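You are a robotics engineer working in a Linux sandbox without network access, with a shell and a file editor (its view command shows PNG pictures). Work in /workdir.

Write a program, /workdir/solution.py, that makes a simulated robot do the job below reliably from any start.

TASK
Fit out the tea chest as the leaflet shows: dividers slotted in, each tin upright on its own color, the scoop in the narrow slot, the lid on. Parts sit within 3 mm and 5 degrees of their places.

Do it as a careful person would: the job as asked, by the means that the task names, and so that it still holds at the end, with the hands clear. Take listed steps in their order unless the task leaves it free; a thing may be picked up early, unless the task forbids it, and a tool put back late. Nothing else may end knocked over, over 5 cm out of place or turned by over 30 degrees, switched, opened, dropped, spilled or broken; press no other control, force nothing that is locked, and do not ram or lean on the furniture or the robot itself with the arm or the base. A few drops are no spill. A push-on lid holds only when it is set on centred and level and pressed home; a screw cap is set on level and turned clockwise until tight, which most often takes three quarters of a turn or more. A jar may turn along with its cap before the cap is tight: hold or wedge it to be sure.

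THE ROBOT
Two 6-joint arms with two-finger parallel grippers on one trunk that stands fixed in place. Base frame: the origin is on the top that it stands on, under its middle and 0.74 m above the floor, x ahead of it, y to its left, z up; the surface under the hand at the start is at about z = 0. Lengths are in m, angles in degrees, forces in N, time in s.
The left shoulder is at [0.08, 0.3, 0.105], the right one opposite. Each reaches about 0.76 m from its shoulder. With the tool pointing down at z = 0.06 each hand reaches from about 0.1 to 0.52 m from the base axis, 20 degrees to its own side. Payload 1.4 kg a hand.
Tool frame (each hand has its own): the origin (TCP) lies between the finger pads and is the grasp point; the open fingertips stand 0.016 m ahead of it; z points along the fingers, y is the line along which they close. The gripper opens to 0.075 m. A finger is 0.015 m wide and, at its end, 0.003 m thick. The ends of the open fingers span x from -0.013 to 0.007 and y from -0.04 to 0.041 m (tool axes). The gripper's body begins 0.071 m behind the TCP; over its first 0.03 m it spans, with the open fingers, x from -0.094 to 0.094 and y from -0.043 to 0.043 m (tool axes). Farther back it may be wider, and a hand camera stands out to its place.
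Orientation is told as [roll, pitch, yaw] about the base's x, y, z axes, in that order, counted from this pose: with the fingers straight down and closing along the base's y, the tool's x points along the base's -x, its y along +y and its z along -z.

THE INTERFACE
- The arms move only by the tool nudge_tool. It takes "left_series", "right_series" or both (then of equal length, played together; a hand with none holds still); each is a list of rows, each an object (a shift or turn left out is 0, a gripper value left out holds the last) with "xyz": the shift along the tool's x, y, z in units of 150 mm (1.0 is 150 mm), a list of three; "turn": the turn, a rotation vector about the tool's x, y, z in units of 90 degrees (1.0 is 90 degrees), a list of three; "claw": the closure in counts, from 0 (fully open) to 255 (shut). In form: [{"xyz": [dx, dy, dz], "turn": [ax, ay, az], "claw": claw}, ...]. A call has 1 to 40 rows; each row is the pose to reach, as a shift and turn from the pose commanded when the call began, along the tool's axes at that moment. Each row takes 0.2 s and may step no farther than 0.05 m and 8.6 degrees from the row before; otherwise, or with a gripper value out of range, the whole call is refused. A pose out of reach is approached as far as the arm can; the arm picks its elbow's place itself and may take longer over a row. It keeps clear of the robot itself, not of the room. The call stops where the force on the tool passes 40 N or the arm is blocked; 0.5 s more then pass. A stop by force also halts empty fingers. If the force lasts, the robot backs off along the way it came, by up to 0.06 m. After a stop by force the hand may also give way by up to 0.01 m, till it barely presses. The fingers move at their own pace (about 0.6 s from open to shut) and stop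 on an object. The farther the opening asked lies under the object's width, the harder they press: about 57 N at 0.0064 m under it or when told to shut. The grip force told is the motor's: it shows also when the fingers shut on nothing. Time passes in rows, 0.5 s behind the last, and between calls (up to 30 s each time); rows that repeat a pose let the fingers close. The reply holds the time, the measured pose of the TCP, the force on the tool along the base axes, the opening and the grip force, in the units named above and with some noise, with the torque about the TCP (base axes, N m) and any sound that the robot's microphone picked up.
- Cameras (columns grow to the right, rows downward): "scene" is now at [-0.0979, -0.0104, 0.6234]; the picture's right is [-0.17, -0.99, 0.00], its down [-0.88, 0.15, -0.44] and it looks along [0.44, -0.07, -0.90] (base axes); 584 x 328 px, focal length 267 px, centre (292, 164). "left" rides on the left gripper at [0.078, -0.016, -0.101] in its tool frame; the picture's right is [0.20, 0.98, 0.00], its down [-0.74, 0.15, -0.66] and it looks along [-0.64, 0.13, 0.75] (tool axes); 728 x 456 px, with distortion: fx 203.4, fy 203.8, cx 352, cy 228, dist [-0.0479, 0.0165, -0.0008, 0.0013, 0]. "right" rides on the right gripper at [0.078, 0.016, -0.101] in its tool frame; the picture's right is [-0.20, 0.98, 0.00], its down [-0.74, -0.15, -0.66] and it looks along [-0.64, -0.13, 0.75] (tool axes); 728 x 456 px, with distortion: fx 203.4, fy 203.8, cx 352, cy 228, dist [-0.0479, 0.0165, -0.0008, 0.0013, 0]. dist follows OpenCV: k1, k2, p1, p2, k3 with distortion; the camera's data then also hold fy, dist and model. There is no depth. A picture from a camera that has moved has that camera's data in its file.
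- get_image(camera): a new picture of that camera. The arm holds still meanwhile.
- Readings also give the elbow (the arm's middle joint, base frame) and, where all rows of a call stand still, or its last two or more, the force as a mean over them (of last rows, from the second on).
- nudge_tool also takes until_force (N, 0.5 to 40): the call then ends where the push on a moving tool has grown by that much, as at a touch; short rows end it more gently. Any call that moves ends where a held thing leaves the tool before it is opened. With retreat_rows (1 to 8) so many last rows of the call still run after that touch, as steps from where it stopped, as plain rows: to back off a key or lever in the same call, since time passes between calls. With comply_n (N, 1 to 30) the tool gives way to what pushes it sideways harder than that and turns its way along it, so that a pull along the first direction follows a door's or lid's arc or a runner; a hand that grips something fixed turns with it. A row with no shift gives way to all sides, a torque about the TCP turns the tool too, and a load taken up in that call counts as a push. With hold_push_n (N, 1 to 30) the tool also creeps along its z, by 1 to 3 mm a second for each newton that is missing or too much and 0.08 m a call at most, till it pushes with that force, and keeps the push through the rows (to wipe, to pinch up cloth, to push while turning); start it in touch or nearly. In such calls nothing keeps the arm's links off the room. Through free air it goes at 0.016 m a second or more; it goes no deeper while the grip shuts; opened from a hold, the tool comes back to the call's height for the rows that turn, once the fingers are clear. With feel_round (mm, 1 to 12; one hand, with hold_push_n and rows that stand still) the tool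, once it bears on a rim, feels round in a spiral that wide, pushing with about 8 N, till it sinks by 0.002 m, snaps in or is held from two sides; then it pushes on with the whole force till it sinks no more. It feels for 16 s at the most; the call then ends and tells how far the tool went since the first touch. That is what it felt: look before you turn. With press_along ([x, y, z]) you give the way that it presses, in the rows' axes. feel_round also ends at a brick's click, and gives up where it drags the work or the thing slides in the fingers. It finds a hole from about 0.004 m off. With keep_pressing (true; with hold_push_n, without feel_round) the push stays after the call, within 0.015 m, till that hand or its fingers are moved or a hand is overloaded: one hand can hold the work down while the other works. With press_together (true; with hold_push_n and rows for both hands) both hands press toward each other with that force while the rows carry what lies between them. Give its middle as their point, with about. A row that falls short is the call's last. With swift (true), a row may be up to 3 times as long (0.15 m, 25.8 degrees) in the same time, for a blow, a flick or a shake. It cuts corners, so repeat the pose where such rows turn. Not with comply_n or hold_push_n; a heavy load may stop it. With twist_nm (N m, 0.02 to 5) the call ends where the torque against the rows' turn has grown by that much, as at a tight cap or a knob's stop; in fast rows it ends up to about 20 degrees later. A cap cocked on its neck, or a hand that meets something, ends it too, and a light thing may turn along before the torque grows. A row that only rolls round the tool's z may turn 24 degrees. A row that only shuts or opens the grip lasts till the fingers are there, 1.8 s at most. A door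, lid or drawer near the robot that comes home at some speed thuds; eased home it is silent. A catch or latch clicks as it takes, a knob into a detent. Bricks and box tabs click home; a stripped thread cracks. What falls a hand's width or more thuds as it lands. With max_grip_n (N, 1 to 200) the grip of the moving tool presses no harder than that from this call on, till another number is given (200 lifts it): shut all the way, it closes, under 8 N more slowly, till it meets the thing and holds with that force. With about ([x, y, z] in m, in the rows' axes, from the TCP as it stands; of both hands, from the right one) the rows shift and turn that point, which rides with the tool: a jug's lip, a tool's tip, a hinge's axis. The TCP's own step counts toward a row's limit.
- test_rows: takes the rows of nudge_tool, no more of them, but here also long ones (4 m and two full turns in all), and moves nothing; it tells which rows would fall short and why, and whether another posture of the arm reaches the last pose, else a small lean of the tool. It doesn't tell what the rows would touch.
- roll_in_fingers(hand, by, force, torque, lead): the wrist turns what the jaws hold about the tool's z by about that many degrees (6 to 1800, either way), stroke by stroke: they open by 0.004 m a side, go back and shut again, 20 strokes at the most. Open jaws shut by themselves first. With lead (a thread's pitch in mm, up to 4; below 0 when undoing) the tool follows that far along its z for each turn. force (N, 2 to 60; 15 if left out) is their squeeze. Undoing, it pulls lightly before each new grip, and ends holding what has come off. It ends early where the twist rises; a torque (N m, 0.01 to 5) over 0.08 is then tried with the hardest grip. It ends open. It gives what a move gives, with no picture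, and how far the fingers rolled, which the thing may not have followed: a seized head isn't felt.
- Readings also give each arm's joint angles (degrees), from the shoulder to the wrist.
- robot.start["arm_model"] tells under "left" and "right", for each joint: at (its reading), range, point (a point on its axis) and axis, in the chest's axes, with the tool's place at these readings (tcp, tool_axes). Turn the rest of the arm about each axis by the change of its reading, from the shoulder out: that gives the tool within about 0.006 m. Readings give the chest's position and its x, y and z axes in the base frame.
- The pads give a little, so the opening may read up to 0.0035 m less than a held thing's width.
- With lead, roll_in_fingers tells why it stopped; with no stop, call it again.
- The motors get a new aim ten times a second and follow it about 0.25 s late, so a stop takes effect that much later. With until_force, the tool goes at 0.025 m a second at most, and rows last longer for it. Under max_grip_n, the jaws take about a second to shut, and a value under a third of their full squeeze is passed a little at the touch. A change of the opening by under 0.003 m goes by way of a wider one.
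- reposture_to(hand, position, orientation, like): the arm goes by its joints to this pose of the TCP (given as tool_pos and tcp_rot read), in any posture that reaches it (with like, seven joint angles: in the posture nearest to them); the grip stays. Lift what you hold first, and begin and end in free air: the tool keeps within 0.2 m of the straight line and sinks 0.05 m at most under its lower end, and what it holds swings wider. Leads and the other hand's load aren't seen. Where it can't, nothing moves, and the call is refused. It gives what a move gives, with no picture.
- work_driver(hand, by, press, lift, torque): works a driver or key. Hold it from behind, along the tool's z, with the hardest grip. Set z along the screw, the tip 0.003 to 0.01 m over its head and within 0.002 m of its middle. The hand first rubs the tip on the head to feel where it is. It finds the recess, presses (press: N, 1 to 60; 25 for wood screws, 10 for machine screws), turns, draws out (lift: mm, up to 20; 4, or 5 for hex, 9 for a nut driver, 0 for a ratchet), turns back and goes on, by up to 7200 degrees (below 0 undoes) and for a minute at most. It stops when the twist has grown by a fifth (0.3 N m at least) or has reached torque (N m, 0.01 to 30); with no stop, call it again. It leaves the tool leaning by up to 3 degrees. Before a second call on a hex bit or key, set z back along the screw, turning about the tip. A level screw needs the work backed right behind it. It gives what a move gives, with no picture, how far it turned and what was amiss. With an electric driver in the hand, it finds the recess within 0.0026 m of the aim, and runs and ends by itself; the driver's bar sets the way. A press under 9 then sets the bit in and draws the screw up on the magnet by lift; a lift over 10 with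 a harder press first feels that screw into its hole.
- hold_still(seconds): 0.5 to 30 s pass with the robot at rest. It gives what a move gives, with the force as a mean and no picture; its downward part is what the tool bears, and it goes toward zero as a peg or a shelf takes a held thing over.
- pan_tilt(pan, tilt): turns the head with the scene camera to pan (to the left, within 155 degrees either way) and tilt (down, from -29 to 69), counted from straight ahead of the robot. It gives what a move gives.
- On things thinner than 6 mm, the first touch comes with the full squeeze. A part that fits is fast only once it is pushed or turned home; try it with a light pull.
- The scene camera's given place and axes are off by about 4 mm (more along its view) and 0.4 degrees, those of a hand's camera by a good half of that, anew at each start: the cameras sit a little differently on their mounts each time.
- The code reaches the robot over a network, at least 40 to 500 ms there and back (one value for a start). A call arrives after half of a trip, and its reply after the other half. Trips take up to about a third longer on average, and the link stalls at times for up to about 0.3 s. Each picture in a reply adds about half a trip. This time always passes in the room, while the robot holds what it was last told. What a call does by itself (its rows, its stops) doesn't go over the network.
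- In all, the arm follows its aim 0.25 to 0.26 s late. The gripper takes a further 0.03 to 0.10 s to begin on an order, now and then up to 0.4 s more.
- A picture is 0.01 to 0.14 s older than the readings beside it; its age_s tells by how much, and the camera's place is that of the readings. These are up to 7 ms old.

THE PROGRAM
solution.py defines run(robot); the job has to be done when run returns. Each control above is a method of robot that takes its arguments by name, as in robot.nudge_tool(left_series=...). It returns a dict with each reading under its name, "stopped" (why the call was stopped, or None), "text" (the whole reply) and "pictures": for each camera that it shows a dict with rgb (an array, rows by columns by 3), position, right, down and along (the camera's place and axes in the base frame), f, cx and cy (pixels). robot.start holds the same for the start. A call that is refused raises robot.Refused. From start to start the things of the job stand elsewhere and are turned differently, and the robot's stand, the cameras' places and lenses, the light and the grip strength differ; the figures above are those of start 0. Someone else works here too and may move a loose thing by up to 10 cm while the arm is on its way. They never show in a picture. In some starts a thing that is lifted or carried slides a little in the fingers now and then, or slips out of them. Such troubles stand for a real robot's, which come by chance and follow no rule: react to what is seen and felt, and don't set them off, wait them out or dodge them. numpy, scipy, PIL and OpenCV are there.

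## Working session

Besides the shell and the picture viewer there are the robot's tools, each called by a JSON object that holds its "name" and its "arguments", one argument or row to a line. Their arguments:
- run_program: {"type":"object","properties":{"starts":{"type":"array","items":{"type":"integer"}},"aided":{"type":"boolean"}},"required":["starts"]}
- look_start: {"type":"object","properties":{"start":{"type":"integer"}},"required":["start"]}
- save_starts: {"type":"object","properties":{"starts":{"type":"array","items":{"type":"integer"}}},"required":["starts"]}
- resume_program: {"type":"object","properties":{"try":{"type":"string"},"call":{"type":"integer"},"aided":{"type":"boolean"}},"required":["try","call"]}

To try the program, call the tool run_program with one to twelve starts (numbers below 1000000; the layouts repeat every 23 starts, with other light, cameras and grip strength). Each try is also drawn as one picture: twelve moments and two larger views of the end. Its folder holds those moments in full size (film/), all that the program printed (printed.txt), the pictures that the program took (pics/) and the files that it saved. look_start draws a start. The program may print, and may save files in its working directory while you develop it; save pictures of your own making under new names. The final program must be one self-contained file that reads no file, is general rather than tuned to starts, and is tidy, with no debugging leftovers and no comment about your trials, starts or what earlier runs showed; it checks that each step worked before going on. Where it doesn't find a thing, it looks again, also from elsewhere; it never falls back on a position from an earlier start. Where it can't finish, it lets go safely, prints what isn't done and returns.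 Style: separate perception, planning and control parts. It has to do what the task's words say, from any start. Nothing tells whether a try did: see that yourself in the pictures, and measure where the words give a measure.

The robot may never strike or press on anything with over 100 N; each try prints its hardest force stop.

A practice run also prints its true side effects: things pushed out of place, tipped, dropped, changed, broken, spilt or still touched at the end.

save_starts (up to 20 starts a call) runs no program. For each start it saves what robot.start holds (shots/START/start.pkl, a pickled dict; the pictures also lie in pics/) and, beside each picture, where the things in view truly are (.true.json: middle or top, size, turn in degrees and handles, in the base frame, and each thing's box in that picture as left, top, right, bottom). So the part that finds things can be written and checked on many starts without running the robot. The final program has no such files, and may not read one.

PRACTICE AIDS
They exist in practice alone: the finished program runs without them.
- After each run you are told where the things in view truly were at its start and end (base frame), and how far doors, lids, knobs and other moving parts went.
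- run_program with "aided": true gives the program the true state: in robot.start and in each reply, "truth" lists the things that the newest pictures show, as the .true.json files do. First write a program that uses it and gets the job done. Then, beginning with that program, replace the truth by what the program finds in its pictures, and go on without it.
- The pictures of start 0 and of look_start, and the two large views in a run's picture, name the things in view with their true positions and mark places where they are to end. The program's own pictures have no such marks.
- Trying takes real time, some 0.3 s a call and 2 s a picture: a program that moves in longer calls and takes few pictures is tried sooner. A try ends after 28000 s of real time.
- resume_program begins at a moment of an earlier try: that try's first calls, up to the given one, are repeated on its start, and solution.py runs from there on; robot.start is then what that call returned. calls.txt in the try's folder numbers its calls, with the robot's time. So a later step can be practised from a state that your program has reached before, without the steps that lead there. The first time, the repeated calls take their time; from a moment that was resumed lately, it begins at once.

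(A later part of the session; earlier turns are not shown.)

```bash
cd /workdir; cat src/4_control.py
```

```text
# ======================================================================================
# Control
# ======================================================================================


class Setback(Exception):
    """A step didn't go as it should."""


class Lost(Setback):
    """A thing isn't where it was thought to be."""

    def __init__(self, thing):
        super().__init__(f"the {thing.name} isn't where it was")
        self.thing = thing


class BadGrip(Setback):
    """The part in the hand had better be taken anew."""


class Arm:
    """Moves one arm.  Its aim runs ahead of its readings by a lag, which friction causes."""

    FRICTION = np.radians([0.1, 0.25, 0.2, 0.33, 0.42, 0.46])
    SLACK = np.radians([0.9, 1.2, 1.0, 1.6, 1.6, 2.2])
    STIFFNESS = np.array([80, 80, 80, 12, 10, 10])
    OPEN = 0.075

    def __init__(self, robot, side):
        self.robot, self.side, self.name = robot, side, "left" if side > 0 else "right"
        self.calibration = Calibration(side)
        self.nominal, self.linkage = self.calibration.nominal, self.calibration.linkage
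        self.lag, self.heading = np.zeros(6), np.ones(6)
        self.part = self.held = None      # what it holds, and that part's pose in the tool frame
        self.survey = None      # readings, and the chest's pose in the tool frame at them
        self.note(robot.start)
        self.aim, self.aim_known = self.reading, False

    @property
    def joints(self):
        return self.calibration.joints(self.reading)

    @property
    def intended(self):
        """The pose that the present aim stands for."""
        return self.linkage.tool(self.calibration.joints(self.aim - self.lag))

    @property
    def tool(self):
        return self.linkage.tool(self.joints)

    @property
    def surveyed_chest(self):
        """Near the posture of the survey, this is exact with respect to the hand."""
        reading, in_tool = self.survey
        return self.linkage.tool(self.calibration.joints(reading)) @ in_tool

    @property
    def load(self):
        """Points on what it holds, in the tool frame."""
        return None if self.part is None else self.part.outline(self.held)

    @property
    def is_empty(self):
        return self.part is None or self.width < self.part.width - 0.004

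    def note(self, reply):
        rotation = Rotation.from_euler("xyz", reply[self.name + "_tcp_rot"], degrees=True).as_matrix()
        self.reading = self.nominal.posture(pose(rotation @ TOOL_DOWN, reply[self.name + "_tool_pos"]))
        self.width = reply[self.name + "_width"]

    def regain_aim(self):
        """Steps count from the arm's aim.  At first and after a stop, that is set in absolute terms."""
        if self.aim_known:
            return
        joints = self.nominal.raised(self.reading, 0.01)
        tool = self.nominal.tool(joints)
        angles = Rotation.from_matrix(tool[:3, :3] @ TOOL_DOWN).as_euler("xyz", degrees=True)
        try:
            self.note(self.robot.reposture_to(hand=self.name, position=tool[:3, 3].tolist(),
                                              orientation=angles.tolist()))
            self.aim = joints
        except self.robot.Refused:
            self.aim = self.reading
        self.aim_known, self.lag = True, self.heading * self.FRICTION

    def send(self, aims, opening=None, **options):
        """Runs through aims for the joints, one a row."""
        for first in range(0, len(aims), 40):
            chunk = np.clip(aims[first:first + 40], self.nominal.limits[0] + DEG, self.nominal.limits[1] - DEG)
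            print("   CLIPPED", np.degrees(np.abs(chunk - aims[first:first + 40]).max(0)).round(1)) if np.abs(chunk - aims[first:first + 40]).max() > 0.5 * DEG else None  #DBG
            steps = inverse(self.nominal.tool(self.aim)) @ self.nominal.tools(chunk)
            rows = [{"xyz": (step[:3, 3] / 0.15).tolist(), "turn": (turn_of(step) / (90 * DEG)).tolist()}
                    for step in steps]
            if opening is not None:
                rows[0]["claw"] = int(np.clip(round(255 * (1 - opening / self.OPEN)), 0, 255))
            try:
                reply = self.robot.nudge_tool(**{self.name + "_series": rows}, **options)
            except self.robot.Refused as refusal:
                raise Setback(f"a move of the {self.name} arm was refused: {refusal}") from refusal
            self.note(reply)
            self.aim = chunk[-1]
            if reply["stopped"] or "out of reach" in reply["text"]:
                self.aim, self.aim_known, self.lag = self.reading, False, np.zeros(6)
                if not reply["stopped"]:
                    self.linkage.barred.append(self.joints)
                if "until_force" not in options or not reply["stopped"]:
                    raise Setback(f"the {self.name} arm was stopped: {reply['stopped'] or 'out of reach'}")
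                print("   touch:", reply["stopped"])  #DBG
                break
        if self.part is not None and self.is_empty:
            raise Setback(f"the {self.part.name} slipped out")

    def aim_for(self, joints):
        return self.calibration.reading(joints) + self.lag

    def set_fingers(self, opening):
        self.send([self.aim] * 2, opening)

    def head(self, heading):
        """Shifts the lag of the joints that turn back, to help them over their friction."""
        self.lag = self.lag + (heading - self.heading) * self.FRICTION
        self.heading = heading

    def follow(self, path, opening=None):
        """Goes along postures in free air, and closes in on the last."""
        self.lag = self.heading * self.FRICTION
        self.close_in(self.linkage.tool(path[-1]), path[1:-1], opening, 0.75)

    def close_in(self, goal, lead=(), opening=None, learning=0.4):
        """Comes down to a pose with each joint from the same side as before, so that friction
        and play leave the same error each time, and that error is allowed for."""
        self.regain_aim()
        joints = self.linkage.posture(goal)
        rise = self.linkage.raised(joints, 0.008) - joints
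        self.head(np.where([0, 1, 1, 1, 0, 0] * rise > 0, -1, 1))
        aim, back = self.aim_for(joints), -self.heading * np.maximum(np.abs(rise), self.SLACK)
        rows = paced(self.linkage, [self.aim, *[self.aim_for(row) + back for row in lead], aim + back],
                     0.03 if self.part else 0.042)[1:]
        self.send([*rows, *[aim + share * back for share in (1, 0.5, 0.2, 0, 0, 0)]], opening)
        self.lag = self.lag + learning * (self.aim - self.reading - self.lag)

    def glide(self, *goals, stride=0.008, **options):
        """Goes straight from pose to pose."""
        aims = []
        for start, goal in zip((self.intended, *goals), goals):
            line = np.array([blend(start, goal, share) for share in np.linspace(0, 1, 9)])
            joints = paced(self.linkage, self.linkage.postures(line), stride)
            for before, after in zip(joints, joints[1:]):
                self.head(np.where(np.abs(after - before) > 0.04 * DEG, np.sign(after - before), self.heading))
                aims.append(self.aim_for(after))
        self.send(aims + aims[-1:], **options)

    def weave(self, goals, pushes, point):
        """Runs through poses that go to and fro, which frees the joints of their lag.  At each, a
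        point of the tool also pushes with a force on whatever holds it back."""
        self.lag, self.heading = np.zeros(6), np.zeros(6)
        aims = []
        for joints, push in zip(self.linkage.postures(np.array(goals)), pushes):
            places = spread_over(self.linkage.tools(joints + 1e-4 * np.eye(7, 6)), point[None])[:, 0]
            aims.append(self.aim_for(joints) + (places[:6] - places[6]) @ push / 1e-4 / self.STIFFNESS)
        self.send(aims)

    def rise(self, height):
        """Goes straight up, as far as the wrist lets it."""
        self.glide(self.linkage.tool(self.linkage.raised(self.joints, height)))


class Fitting:
    """Steers the part in a hand into its seat, by that hand's camera.  Heights count from the seat."""

    ATTEMPTS, HOVER = 5, 0.0012
    FIRST_STEP, SLACK = 0.008, 0.004      # how far it goes in at first, and by how much it may seem to fall short

    def __init__(self, arm, eyes, chest, seat):
        self.arm, self.eyes, self.chest, self.seat, self.part = arm, eyes, chest, seat, arm.part
        self.seen = chest.pose
        outline = self.part.outline(upright())
        self.foot = outline[outline[:, 2] < 0.001]

    def check_grip(self):
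        view = self.eyes.hand_view(self.arm)
        if not self.eyes.locate_held(self.arm, view):
            raise BadGrip(f"the {self.part.name} can't be seen in the fingers")
        return view

    def look(self):
        self.seen = self.eyes.locate(self.arm, self.check_grip(), self.chest)

    def glance(self):
        """Looks while the part is in the chest.  What is hidden then is taken to be as it was."""
        view = self.eyes.hand_view(self.arm)
        self.eyes.locate_held(self.arm, view)
        try:
            self.seen = self.eyes.locate(self.arm, view, self.chest, NEARBY)
        except Lost:
            self.seen = self.chest.pose
            print("   blind")  #DBG

    def report(self, tag, height):  #DBG
        e = inverse(self.seen @ shifted(self.seat, height * Z)) @ self.arm.tool @ self.arm.held  #DBG
        print("  ", tag, (e[:3, 3] * 1000).round(2), np.degrees(turn_of(e)).round(2), "top", round((self.errors()[:, 2].max() - height) * 1000, 1), "chest", (self.chest.pose[:2, 3] * 1000).round(1), round(yaw_of(self.chest.pose) / DEG, 1))  #DBG

    def goal(self, height):
        return self.seen @ shifted(self.seat, height * Z) @ inverse(self.arm.held)

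    def offset(self):
        """The part's pose, counted from its seat."""
        return inverse(self.seen @ self.seat) @ self.arm.tool @ self.arm.held

    def errors(self):
        """How far the points of the part's foot are from their places, along the part's axes."""
        return carry(self.offset(), self.foot) - self.foot

    def has_sunk(self, height):
        self.glance()
        self.report("sink %.0f" % (height * 1000), height)  #DBG
        return self.errors()[:, 2].max() < height + self.SLACK

    def line_up(self, goal):
        """Comes to a pose over the mouth; goal gives that pose by what was seen last."""
        for _ in range(5):
            self.arm.close_in(goal())
            self.look()
            self.report("line", self.part.depth + 0.006)  #DBG
            if stray(carry(self.arm.held, self.foot), self.arm.tool, goal()) < self.part.play:
                break

    def enter(self, attempt):
        self.line_up(lambda: self.goal(self.part.depth + 0.006))
        return self.sink(self.part.depth - self.FIRST_STEP, 0.002)

    def sink(self, height, stride=0.004):
        self.arm.glide(self.goal(height), stride=stride, until_force=20)
        return self.has_sunk(height)

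    def go_down(self):
        """Lowers the part to just above the floor, and shifts it to the middle of its seat.  It is let
        go there, as a last move down would take it off the middle again."""
        if not self.sink(self.HOVER):
            return False
        for _ in range(8):
            error = self.offset()[:3, 3] - self.HOVER * Z
            if np.linalg.norm(error[:2]) < 0.0012 and error[2] < 0.0012:
                break
            self.arm.glide(shifted(self.arm.intended, -0.7 * (self.seen @ self.seat)[:3, :3] @ error), stride=0.002)
            self.glance()
            self.report("centre", self.HOVER)  #DBG
        return True

    def lift_out(self):
        """Levels the part where it is, so that it can't jam, and draws it out."""
        self.arm.glide(self.goal(self.errors()[:, 2].max()), self.goal(self.part.depth + 0.016), stride=0.004)
        self.look()

    def insert(self):
        self.arm.close_in(self.goal(self.part.depth + 0.022))
        self.look()
        for attempt in range(self.ATTEMPTS):
            if self.enter(attempt) and self.go_down():
                return
            self.lift_out()
        raise BadGrip(f"the {self.part.name} doesn't go in")


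class ScoopFitting(Fitting):
    """In the shade of the slot, the scoop's handle tells little of its slant."""

    FIRST_STEP, SLACK = 0.018, 0.011


class DividerFitting(Fitting):
    """The joints stick and slip by more than the play of a groove, so the grooves have to guide.
    The near end dips into the chest and feels along the wall for its groove.  While it stays
    pressed in there, the far end comes down and wags till it drops into its own."""

    ATTEMPTS = 9
    DIP, LIFT, BACK, PUSH = 0.0075, 0.013, 0.007, 1.35
    WAGS = [(0.003, -0.0055, 0.009), (0.002, -0.0075, 0.009), (0.003, -0.006, 0.012)]      # from, to, how wide

    way = upright()      # turns the near end of the divider to its x axis

    def slanted(self, near, far, along=0.0, across=0.0, wag=0.0):
        """The tool's pose with the divider's ends at two heights over the rim."""
        half = self.part.half_length
        slant = turn(wag / (2 * half) * Z) @ turn(np.arcsin((far - near) / (2 * half)) * Y)
        return (self.seen @ self.seat @ self.way @ pose(slant, [half + along, across, self.part.depth + near])
                @ upright(-half) @ self.way @ inverse(self.arm.held))

    def poised(self):
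        return self.slanted(0.006, 0.024, -self.BACK)

    def choose_ends(self, attempt):
        """The wrist yields best at the camera's side, so that end is mostly left to be the far one."""
        yaws = (np.pi, 0) if (self.arm.held[0, 0] > 0) == (attempt % 3 < 2) else (0, np.pi)
        for yaw in yaws:
            self.way = upright(yaw=yaw)
            if self.arm.linkage.leeway(self.arm.linkage.posture(self.poised())) > 2 * DEG:
                print("   END", "REV" if (self.arm.held @ self.way)[0, 0] < 0 else "cam", round(self.arm.linkage.leeway(self.arm.linkage.posture(self.poised())) / DEG), "pitch", round(np.arcsin(self.arm.held[0, 2]) / DEG, 1))  #DBG
                return
        raise BadGrip(f"the {self.part.name} can't be slanted over the chest")

    def feel(self, stages, cycles):
        """Weaves through stages: a share of the time, the first three arguments of slanted, the
        amplitudes of the other two, and the push toward the near end.  Tells how far both ends
        then are from their places at the rim."""
        shares = np.linspace(0, 1, 41)[1:]
        steps = np.column_stack([np.interp(shares, np.array(stages)[:, 0], column)
                                 for column in np.array(stages).T[1:]])
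        steps[:, 3:5] *= np.sin(2 * np.pi * cycles * shares)[:, None]
        ends = np.outer([1, -1], self.part.half_length * X)
        self.arm.weave([self.slanted(*step[:5]) for step in steps],
                       steps[:, 5:] * (self.seen @ self.seat @ self.way)[:3, 0],
                       carry(self.arm.held @ self.way, ends[0]))
        self.glance()
        print("   ends", *((carry(self.way @ self.offset() @ self.way, ends) - ends - self.part.depth * Z) * 1000).round(1), "roll", round(turn_of(self.offset())[0] / DEG, 1), "chest", (self.chest.pose[:2, 3] * 1000).round(1))  #DBG
        return carry(self.way @ self.offset() @ self.way, ends) - ends - self.part.depth * Z

    @staticmethod
    def is_in(end):
        return end[2] < (-0.002 if abs(end[1]) < 0.0016 else -0.0035)

    def enter(self, attempt):
        dip, lift, back, push = -self.DIP, self.LIFT, -self.BACK, self.PUSH
        sweep = min(0.008 + 0.001 * attempt, 0.012)
        self.choose_ends(attempt)
        self.line_up(self.poised)
        near, far = self.feel([(0.0, 0.006, 0.024, back, 0, 0, 0), (0.15, dip, lift, back, 0, 0, 0),
                               (0.33, dip, lift, 0, 0.004, 0, 0.4 * push), (0.8, dip, lift, 0, sweep, 0, push),
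                               (0.95, dip, lift, 0, 0, 0, push)], 4 * (-1) ** attempt)
        if abs(near[1]) > 0.002 or near[0] > 0.003 or near[2] > -0.003:
            return False
        dip, sag = dip + 0.7 * (dip - near[2]), 0.7 * (lift - far[2])
        for high, low, wag in self.WAGS:
            near, far = self.feel([(0.0, dip, far[2] + sag, 0, 0, 0, push), (0.1, dip, high + sag, 0, 0, wag, push),
                                   (0.85, dip, low + sag, 0, 0, wag, push), (1.0, dip, low + sag, 0, 0, 0, push)],
                                  3 * (-1) ** attempt)
            if abs(near[1]) > 0.002 or self.is_in(far):
                break
        return self.is_in(near) and self.is_in(far)

    def go_down(self):
        if not (self.sink(0.012) and self.sink(0.002)):
            return False
        self.arm.glide(shifted(self.arm.intended, -(self.offset()[2, 3] + 0.001) * Z), stride=0.002)
        return True


class LidFitting(Fitting):
    """The lid hides the chest from the hand's camera, so it is set on by touch: one corner dips
    outside the chest's lip and is drawn against it, and then the lid is laid flat."""

    def look(self):
        self.check_grip()
        self.seen = self.arm.surveyed_chest

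    def dipped(self, height, outward, tilt):
        corner = (-1) ** self.part.tries * (X + Y) / np.sqrt(2)
        dip = pose(turn(tilt * DEG * np.cross(Z, corner)), self.seat[:3, 3] + height * Z + outward * corner)
        return self.seen @ dip @ pose(self.seat[:3, :3]) @ inverse(self.arm.held)

    def insert(self):
        self.arm.close_in(self.goal(self.part.depth + 0.012))
        self.look()
        for _ in range(2):
            self.arm.close_in(self.dipped(0.02, 0.006, 4))
        self.look()
        self.report("hover", 0.02)  #DBG
        if self.offset()[2, 3] > 0.026:
            raise BadGrip("the lid doesn't go over the tins")
        for stage in ((0.0095, 0.006, 4), (0.0095, -0.0055, 4.5), (0.002, -0.0055, 0), (-0.003, -0.002, 0)):
            self.arm.glide(self.dipped(*stage), stride=0.002)
            self.report("stage", 0)  #DBG
```

```bash
cd /workdir; cat src/0_head.py src/1_parts.py
```

```text
"""Fits out the tea chest: dividers, tins, scoop and lid, in the leaflet's order.

The scene camera finds the things roughly.  Every grasp and every fit is then steered by a hand
camera, which measures the part and the chest in the same picture, so that the errors of the
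arm's readings drop out.  Poses are 4 x 4 matrices in the base frame; lengths are in metres.
"""
from collections import namedtuple
from functools import cached_property

import cv2
import numpy as np
from scipy.spatial.transform import Rotation

# ======================================================================================
# Geometry
# ======================================================================================

X, Y, Z = np.eye(3)
DEG = np.pi / 180
TOOL_DOWN = np.diag([-1.0, 1.0, -1.0])


def pose(rotation=None, position=None):
    result = np.eye(4)
    if rotation is not None:
        result[:3, :3] = rotation
    if position is not None:
        result[:3, 3] = position
    return result


def turn(vector):
    """Rotation matrix of a rotation vector."""
    return Rotation.from_rotvec(vector).as_matrix()


def turn_of(frame):
    """Rotation vector of a pose."""
    return Rotation.from_matrix(frame[:3, :3]).as_rotvec()


def upright(x=0.0, y=0.0, z=0.0, yaw=0.0):
    c, s = np.cos(yaw), np.sin(yaw)
    return np.array([[c, -s, 0, x], [s, c, 0, y], [0, 0, 1, z], [0, 0, 0, 1.0]])


def yaw_of(frame):
    return np.arctan2(frame[1, 0], frame[0, 0])


def lean_of(frame):
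    """Angle between a pose's z axis and the vertical."""
    return np.arccos(np.clip(frame[2, 2], -1, 1))


def inverse(frame):
    return pose(frame[:3, :3].T, -frame[:3, :3].T @ frame[:3, 3])


def carry(frame, points):
    """Points given in a frame, expressed in that frame's parent."""
    return np.asarray(points) @ frame[:3, :3].T + frame[:3, 3]


def shifted(frame, offset):
    return pose(frame[:3, :3], frame[:3, 3] + offset)


def blend(start, end, share):
    """The pose that lies a share of the way from start to end."""
    rotation = start[:3, :3] @ turn(share * turn_of(inverse(start) @ end))
    return pose(rotation, start[:3, 3] + share * (end[:3, 3] - start[:3, 3]))


def gap_between(a, b):
    """Distance and angle between two poses."""
    return np.linalg.norm(a[:3, 3] - b[:3, 3]), np.linalg.norm(turn_of(inverse(a) @ b))


def stray(points, a, b):
    """How far apart sideways the points of a thing lie at two of its poses."""
    return np.linalg.norm((carry(a, points) - carry(b, points))[:, :2], axis=1).max()


def nearest_rotation(matrix):
    u, _, v = np.linalg.svd(matrix)
    return u @ v


def grid(xs, ys, zs):
    return np.stack(np.meshgrid(xs, ys, zs, indexing="ij"), -1).reshape(-1, 3).astype(float)


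def circle(radius, z, count=48):
    angles = np.arange(count) * 2 * np.pi / count
    return np.stack([radius * np.cos(angles), radius * np.sin(angles), np.full(count, z)], 1)


def box(x0, x1, y0, y1, z0, z1):
    return np.sort([[x0, y0, z0], [x1, y1, z1]], 0)


def corners(solid):
    return grid(*solid.T)


def ramp(values, low, high):
    return np.clip((values - low) / (high - low), 0, 1)

# ======================================================================================
# What the things look like.  Each has its origin in the middle of its foot.
# ======================================================================================

FLOOR, LEDGE, RIM = 0.008, 0.039, 0.046      # heights in the chest
PITCH, CELLS_Y, SLOT_Y = 0.057, 0.022, -0.0587
TIN_RADIUS, TIN_TOP, TIN_HEIGHT = 0.0235, 0.0219, 0.060      # the top's radius is that of its colour
TIN_BAND = (0.0048, 0.0445)      # a tin's side shows its colour between these heights
LYING = pose(turn(np.pi / 2 * Y), [-TIN_HEIGHT / 2, 0, TIN_RADIUS])      # a fallen tin, with its cap toward x
DIVIDER_HEIGHT, DIVIDER_HALF = 0.038, 0.0025
REST_PITCH, REST_TOP = 0.036, 0.008
LID_TOP, KNOB_TOP, KNOB_RADIUS = 0.0415, 0.064, 0.011
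HANDLE_HALF, HANDLE_TOP, BOWL = 0.0065, 0.017, 0.019      # the scoop's bowl begins at that x

# The leaflet's cells, as (column, row), in the order of its steps.
CELLS = {"blue": (1, 1), "green": (0, 1), "red": (-1, 1),
         "black": (1, -1), "purple": (0, -1), "yellow": (-1, -1)}

# Mixes of red, green and blue (relative to the table) in which a thing stands out.  Those of the
# colours are zero or less for the table, for steel and for white.
PALE = np.array([1, 1, 1]) / 3
TINTS = {"red": np.array([0.9, -0.5, -0.4]), "green": np.array([-0.85, 1.0, -0.2]),
         "blue": np.array([-0.9, 0.0, 0.66]), "yellow": np.array([0.4, 0.4, -0.8]),
         "purple": np.array([0.2, -1.0, 0.68]), "black": -PALE,
         "scoop": np.array([1.0, 0.1, -1.1])}
IN_SHADOW = 0.6      # leniency for edges that a shadow can turn from light to dark


def cell_centre(colour):
    column, row = CELLS[colour]
    return np.array([column * PITCH, CELLS_Y + row * PITCH / 2])


def line(start, end, side, tint=PALE, leniency=0.0, spacing=0.004):
    """Samples of a straight edge, one row each: place, direction, the side on which the tint is
    stronger, the tint, and how much any other change of colour counts as well."""
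    start, end = np.array(start, float), np.array(end, float)
    length = np.linalg.norm(end - start)
    along = (end - start) / length
    count = int(length / spacing) + 1
    trim = min(0.0015, length / 3)
    steps = np.linspace(trim, length - trim, count) if count > 1 else np.array([length / 2])
    rest = np.tile(np.r_[along, side, tint, leniency], (count, 1))
    return np.hstack([start + steps[:, None] * along, rest])


def rectangle(x, y, z, half_x, half_y, tint=PALE, leniency=0.0):
    """A level outline whose inside has more of the tint."""
    return np.vstack(
        [line([x - half_x, y + s * half_y, z], [x + half_x, y + s * half_y, z], -s * Y, tint, leniency)
         for s in (-1, 1)] +
        [line([x + s * half_x, y - half_y, z], [x + s * half_x, y + half_y, z], -s * X, tint, leniency)
         for s in (-1, 1)])


def loop(points, tint, side=None, spacing=0.003):
    """A level, closed curve that has more of the tint inside, or on the given side."""
    points = np.vstack([points, points[:1]])
    ends = np.r_[0, np.cumsum(np.linalg.norm(np.diff(points, axis=0), axis=1))]
    marks = np.linspace(0, ends[-1], round(ends[-1] / spacing), endpoint=False)
    places = np.column_stack([np.interp(marks, ends, column) for column in points.T])
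    along = np.roll(places, -1, 0) - np.roll(places, 1, 0)
    along /= np.linalg.norm(along, axis=1, keepdims=True)
    sides = np.cross(Z, along) if side is None else np.tile(side, (len(places), 1))
    return np.hstack([places, along, sides, np.tile(np.r_[tint, 0], (len(places), 1))])


def oval(x0, x1, half_y, z, corner):
    """Points round a level rectangle with round corners."""
    rim = carry(upright(yaw=np.pi / 32), circle(corner, z, 32))
    rim[:, 0] += np.where(rim[:, 0] > 0, x1 - corner, x0 + corner)
    rim[:, 1] += np.where(rim[:, 1] > 0, half_y - corner, corner - half_y)
    return rim


def rounded_block(x0, x1, half_y, height, corner, bevels):
    """Points on a block with round corners and softened lower and upper edges."""
    rims = []
    for angle in np.linspace(0, np.pi / 2, 4):
        for bevel, face, way in zip(bevels, (0, height), (1, -1)):
            inset, rise = bevel * (1 - np.sin(angle)), bevel * (1 - np.cos(angle))
            rims.append(oval(x0 + inset, x1 - inset, half_y - inset, face + way * rise, corner - inset))
    return np.vstack(rims)


class Shape:
    """A thing's look: fixed edges, rounded lumps (points, tint) whose outlines depend on the
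    view, and the boxes that hide its edges."""

    def __init__(self, edges=(), lumps=(), solids=()):
        self.edges = np.vstack([np.zeros((0, 13)), *edges])
        self.lumps = list(lumps)
        self.solids = np.array(solids).reshape(-1, 2, 3)

    def moved(self, frame):
        """The same shape set into another by a pose that turns it by quarter turns only."""
        edges = self.edges.copy()
        edges[:, :3] = carry(frame, edges[:, :3])
        edges[:, 3:6] = edges[:, 3:6] @ frame[:3, :3].T
        edges[:, 6:9] = edges[:, 6:9] @ frame[:3, :3].T
        return Shape([edges], [(carry(frame, points), tint) for points, tint in self.lumps],
                     [np.sort(carry(frame, solid), 0) for solid in self.solids])

    def __add__(self, other):
        return Shape([self.edges, other.edges], self.lumps + other.lumps,
                     [*self.solids, *other.solids])


def chest_shape(filled=()):
    """The chest; the patches of the filled cells are covered."""
    inner, back, front, groove = 0.0832, 0.0767, -0.0327, 0.003
    lip_x, lip_y, slot_half = 0.0899, 0.0834, 0.018
    top = RIM - 0.0004
    edges = [rectangle(0, 0, top, lip_x, lip_y),
             rectangle(0, 0, LEDGE, 0.095, 0.0885, -PALE),
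             rectangle(0, 0, 0, 0.095, 0.0885, -PALE),
             rectangle(0, SLOT_Y, top, inner, slot_half, -PALE)]
    for colour in CELLS:
        if colour not in filled:
            edges += [rectangle(*cell_centre(colour), FLOOR, 0.0222, 0.0222),
                      rectangle(*cell_centre(colour), FLOOR, 0.0195, 0.0195, -PALE)]
    walls = [(s * X, s * inner * X, Y, [front, CELLS_Y, back]) for s in (-1, 1)]
    walls += [(s * Y, y * Y, X, [-inner, -PITCH / 2, PITCH / 2, inner])
              for s, y in ((1, back), (-1, front))]
    for out, face, along, stops in walls:
        for i, (a, b) in enumerate(zip(stops, stops[1:])):
            a, b = a + groove * (i > 0), b - groove * (i < len(stops) - 2)
            edges.append(line(face + a * along + top * Z, face + b * along + top * Z, out))
        for stop in stops[1:-1]:
            for s in (-1, 1):
                mouth = face + (stop + s * groove) * along + top * Z
                edges += [line(mouth, mouth + 0.004 * out, s * along),
                          line(mouth, mouth - 0.033 * Z, s * along)]
    solids = [box(-0.095, 0.095, -0.0885, 0.0885, 0, FLOOR),
              box(-lip_x, lip_x, back, lip_y, 0, top),
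              box(-lip_x, lip_x, SLOT_Y + slot_half, front, 0, top),
              box(-lip_x, lip_x, -lip_y, SLOT_Y - slot_half, 0, top)]
    for s in (-1, 1):
        solids += [box(s * inner, s * lip_x, -lip_y, lip_y, 0, top),
                   box(s * lip_x, s * 0.095, -0.0885, 0.0885, 0, LEDGE),
                   box(-0.095, 0.095, s * lip_y, s * 0.0885, 0, LEDGE)]
    return Shape(edges, solids=solids)


def divider_shape(half_length, top_notches=(), bottom_notches=()):
    """On top, a darker strip of end grain shows at each end and beside each notch."""
    half, top, notch, grain = DIVIDER_HALF, DIVIDER_HEIGHT, 0.0029, 0.00125

    def pieces(notches):
        stops = [-half_length] + [x + s * notch for x in notches for s in (-1, 1)] + [half_length]
        return list(zip(stops[::2], stops[1::2]))

    def across(x, side):
        return line([x, -half, top], [x, half, top], side * X, PALE, IN_SHADOW, 0.002)

    edges, solids = [], [box(-half_length, half_length, -half, half, top / 2 - 0.001, top / 2 + 0.001)]
    for a, b in pieces(top_notches):
        edges += [line([a, s * half, top], [b, s * half, top], -s * Y, PALE, IN_SHADOW, 0.002) for s in (-1, 1)]
        edges += [across(x + s * inset, s) for x, s in ((a, 1), (b, -1)) for inset in (0, grain)]
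        solids.append(box(a, b, -half, half, top / 2, top))
    for a, b in pieces(bottom_notches):
        edges += [line([a, s * half, 0], [b, s * half, 0], Z, leniency=1) for s in (-1, 1)]
        solids.append(box(a, b, -half, half, 0, top / 2))
    for x in bottom_notches:
        edges += [across(x + s * (notch + inset), s * side) for s in (-1, 1) for inset, side in ((0, -1), (grain, 1))]
    return Shape(edges, solids=solids)


def rest_shape():
    edges = [rectangle(0, 0, z, 0.055, 0.05, -PALE, IN_SHADOW) for z in (0.001, REST_TOP - 0.001)]
    return Shape(edges, solids=[box(-0.055, 0.055, -0.05, 0.05, 0, REST_TOP - 0.001)])


def tin_shape(colour):
    """The colour shows on top, and between the steel of the cap and that of the foot."""
    rings = [(TIN_TOP, TIN_HEIGHT, None), (0.0234, TIN_BAND[1], -Z), (0.0233, TIN_BAND[0], Z)]
    core = [box(-x, x, -y, y, 0, TIN_HEIGHT + 0.0003) for x, y, _ in circle(TIN_RADIUS + 0.0002, 0, 32)[1:8]]
    return Shape([loop(circle(radius, z, 96), TINTS[colour], side) for radius, z, side in rings], solids=core)


def fallen_tin_shape(colour):
    rims = [circle(TIN_RADIUS, z) for z in (0, *TIN_BAND, TIN_HEIGHT)]
    drums = zip(map(np.vstack, zip(rims, rims[1:])), (None, TINTS[colour], None))
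    return (tin_shape(colour) + Shape(lumps=drums)).moved(LYING)


def scoop_shape():
    tint = TINTS["scoop"]
    handle = rounded_block(-0.075, BOWL + 0.004, HANDLE_HALF, HANDLE_TOP, 0.0035, (0.003, 0.0007))
    bowl = rounded_block(BOWL, 0.075, 0.015, 0.018, 0.0125, (0.0085, 0.0003))
    return Shape([loop(oval(BOWL + 0.0026, 0.0726, 0.0125, 0.0184, 0.011), -PALE)], [(handle, tint), (bowl, tint)])


def lid_shape():
    edges = [rectangle(0, 0, LID_TOP, 0.0713, 0.0648),
             rectangle(0, 0, 0.04, 0.095, 0.0885, leniency=1),
             rectangle(0, 0, 0, 0.095, 0.0885, -PALE)]
    return Shape(edges, solids=[box(-0.095, 0.095, -0.0885, 0.0885, 0, 0.04)])


# A pattern lists likenesses, each with a weight and the spots where it is expected.


def frame_spots(half_x, half_y, z, count=9):
    xs, ys = np.linspace(-half_x, half_x, count), np.linspace(-half_y, half_y, count)
    return np.vstack([grid(xs, [-half_y, half_y], [z]), grid([-half_x, half_x], ys[1:-1], [z])])


def chest_pattern(filled=()):
    pattern = [("bright", 0.6, frame_spots(0.087, 0.081, RIM)),
               ("bright", 0.2, grid(np.linspace(-0.07, 0.07, 8), [-0.0367], [RIM])),
               ("bright", -0.6, frame_spots(0.094, 0.088, LEDGE + 0.002)),
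               ("bright", -0.2, grid(np.linspace(-0.07, 0.07, 8), [SLOT_Y], [RIM]))]
    for colour in CELLS:
        spots = circle(0.016, FLOOR + TIN_HEIGHT * (colour in filled), 8)
        pattern.append((colour, 0.17, spots + np.r_[cell_centre(colour), 0]))
    return pattern


def divider_pattern(rows, foot):
    """Dividers that stand side by side at a height, each given by its half length and its y."""
    top = foot + DIVIDER_HEIGHT
    tops = np.vstack([grid(np.arange(0.004 - half, half, 0.009), [y], [top]) for half, y in rows])
    ends = np.vstack([grid([-half - 0.014, -half - 0.007, half + 0.007, half + 0.014], [y], [top])
                      for half, y in rows])
    return [("bright", 1.3, tops), ("bright", -1.0, np.vstack([tops + 0.008 * Y, tops - 0.008 * Y])),
            ("bright", -0.3, ends), ("maple", 0.2, tops)]


def rest_pattern(rows):
    plate = grid(np.linspace(-0.048, 0.048, 6), [-0.046, -0.018, 0.018, 0.046], [REST_TOP])
    if rows:
        return divider_pattern(rows, REST_TOP) + [("walnut", 0.3, plate)]
    return [("walnut", 1.0, plate), ("walnut", -1.0, frame_spots(0.064, 0.059, REST_TOP))]


def tin_pattern(colour):
    """A tin's top: a white label between two segments of its colour."""
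    label = grid(np.linspace(-0.013, 0.013, 5), [-0.002, 0.002], [TIN_HEIGHT])
    segments = np.vstack([grid([-0.009, 0, 0.009], [-0.014, 0.014], [TIN_HEIGHT]),
                          grid([0], [-0.018, 0.018], [TIN_HEIGHT])])
    contrast = {"black": 0.7, "yellow": 0.1}.get(colour, 0.3)
    return [("bright", contrast, label), ("bright", -contrast, segments), (colour, 1.1 - contrast, segments),
            (colour, -0.3, label), (colour, -0.4, circle(0.03, TIN_HEIGHT, 12))]


def fallen_tin_pattern(colour):
    """Two rings of its colour, between which the label may or may not show."""
    def on_top(heights):
        return carry(LYING, np.vstack([circle(TIN_RADIUS, z, 16)[6:11] for z in heights]))

    return [(colour, 0.9, on_top([0.008, 0.04])), (colour, 0.2, on_top([0.018, 0.03])),
            (colour, -0.3, on_top([0.053])), (colour, -0.6, frame_spots(0.042, 0.036, TIN_RADIUS, 5))]


def scoop_pattern():
    handle, bowl = np.arange(-0.07, 0.012, 0.008), np.arange(0.028, 0.07, 0.008)
    flanks = grid(handle, [-0.015, 0.015], [0.008])
    around = np.vstack([grid(bowl, [-0.025, 0.025], [0.008]), grid([-0.085, 0.085], [-0.004, 0, 0.004], [0.008])])
    return [("warm", 0.9, grid(handle, [-0.002, 0.002], [0.012])), ("warm", -0.9, flanks),
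            ("warm", 0.55, grid(bowl, [-0.011, 0, 0.011], [0.012])), ("warm", -0.55, around),
            ("table", 0.25, grid(handle, [-0.025, 0.025], [0]))]


def lid_pattern():
    inlay, border = frame_spots(0.066, 0.0595, LID_TOP), frame_spots(0.077, 0.0705, LID_TOP)
    return [("bright", 0.6, inlay), ("bright", -0.6, border), ("maple", 0.2, inlay), ("walnut", 0.3, border),
            ("walnut", 0.2, frame_spots(0.089, 0.0825, 0.04))]


def leaflet_pattern():
    def on_sheet(ys, zs):
        spots = grid([0], ys, zs)
        return spots + 0.5 * spots[:, 2:] * X

    across, up = np.linspace(-0.18, 0.18, 12), np.linspace(0.02, 0.16, 6)
    return [("white", 0.4, on_sheet(across, [0.012])), ("white", -0.4, grid([-0.012], across, [0])),
            ("white", 0.6, on_sheet([-0.2, -0.19, 0.19, 0.2], up)),
            ("white", -0.6, on_sheet([-0.232, -0.222, 0.222, 0.232], up))]


# A finger's section at several depths along the tool: (z, thickness, least x, greatest x).
FINGER = [(0.016, 0.003, -0.008, 0.007), (-0.010, 0.0078, -0.027, 0.008),
          (-0.050, 0.024, -0.062, 0.009), (-0.072, 0.025, -0.094, 0.009)]
HAND_BODY = box(-0.094, 0.012, -0.047, 0.047, -0.105, -0.065)
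HAND_MOTOR = box(-0.078, -0.010, -0.034, 0.034, -0.20, -0.105)
HAND_CAMERA = box(0.062, 0.100, -0.036, 0.036, -0.125, -0.088)


def finger_pieces(opening):
    """The corner points of the convex pieces of both fingers, in the tool frame."""
    pieces = []
    for side in (-1, 1):
        sections = [grid([x0, x1], [side * opening / 2, side * (opening / 2 + thick)], [z])
                    for z, thick, x0, x1 in FINGER]
        pieces += [np.vstack(pair) for pair in zip(sections, sections[1:])]
    return pieces


def finger_shape(side):
    """The outline of the open fingers as the camera of that hand sees it."""
    lines = [([-0.0432, 0.0376, -0.046], [-0.0076, 0.0376, 0.016], Y),
             ([-0.0424, -0.0374, -0.0362], [-0.0069, -0.0374, 0.012], -Y),
             ([-0.002, 0.0277, -0.0706], [-0.002, 0.0013, -0.0706], -Z)]
    for s in (-1, 1):
        lines += [([0.007, s * 0.0424, -0.009], [0.007, s * 0.0604, -0.053], -s * Y),
                  ([0.007, s * 0.04, 0.0098], [0.007, s * 0.04285, -0.006], -s * Y)]
    mirror = np.array([1, -side, 1])
    return Shape([line(mirror * a, mirror * b, mirror * dark, -PALE, spacing=0.002) for a, b, dark in lines])


def finger_points(opening):
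    depths = [0.016, 0.012, 0.008, 0.004, 0, -0.005, -0.01, -0.016, -0.023, -0.031, -0.04, -0.05, -0.06]
    table = np.array(FINGER[::-1])
    points = []
    for z in depths:
        thick, x0, x1 = (np.interp(z, table[:, 0], column) for column in table.T[1:])
        ys = np.outer([-1, 1], [opening / 2, opening / 2 + thick]).ravel()
        points.append(grid(np.linspace(x0, x1, 4), ys, [z]))
    return np.vstack(points)


def hull_points(solid, spacing):
    """Points on the faces of a box."""
    points = grid(*[np.linspace(a, b, int(np.ceil((b - a) / spacing)) + 1) for a, b in solid.T])
    return points[np.isclose(points[:, None], solid).any((1, 2))]


HAND_POINTS = np.vstack([hull_points(solid, 0.04) for solid in (HAND_BODY, HAND_MOTOR, HAND_CAMERA)])
ARM_RADIUS = 0.035


def block(solid, rounding=0.0):
    """A box with rounded upright edges, as middle, half sizes and that radius."""
    return np.r_[solid.mean(0), np.ptp(solid, axis=0) / 2, rounding]


def post(radius, z0, z1):
    return block(box(-radius, radius, -radius, radius, z0, z1), radius)


TRUNK = [(upright(), np.array([post(0.025, 0, 0.7), post(0.045, 0, 0.05)]))] + [
    (upright(0.06, y), np.array([post(0.042, 0, 0.14), block(box(-0.036, 0.036, -0.1, 0.1, -0.01, 0.004))]))
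    for y in (-0.3, 0.3)]
# The robot keeps a hand out of these boxes round its arms' feet, and its fingers that far from the upper arm.
KEEP_OUT = [(upright(0.06, y), np.array([block(box(-0.044, 0.044, -0.108, 0.108, -0.01, 0.053))])) for y in (-0.3, 0.3)]
KEEP_OFF = 0.049
```

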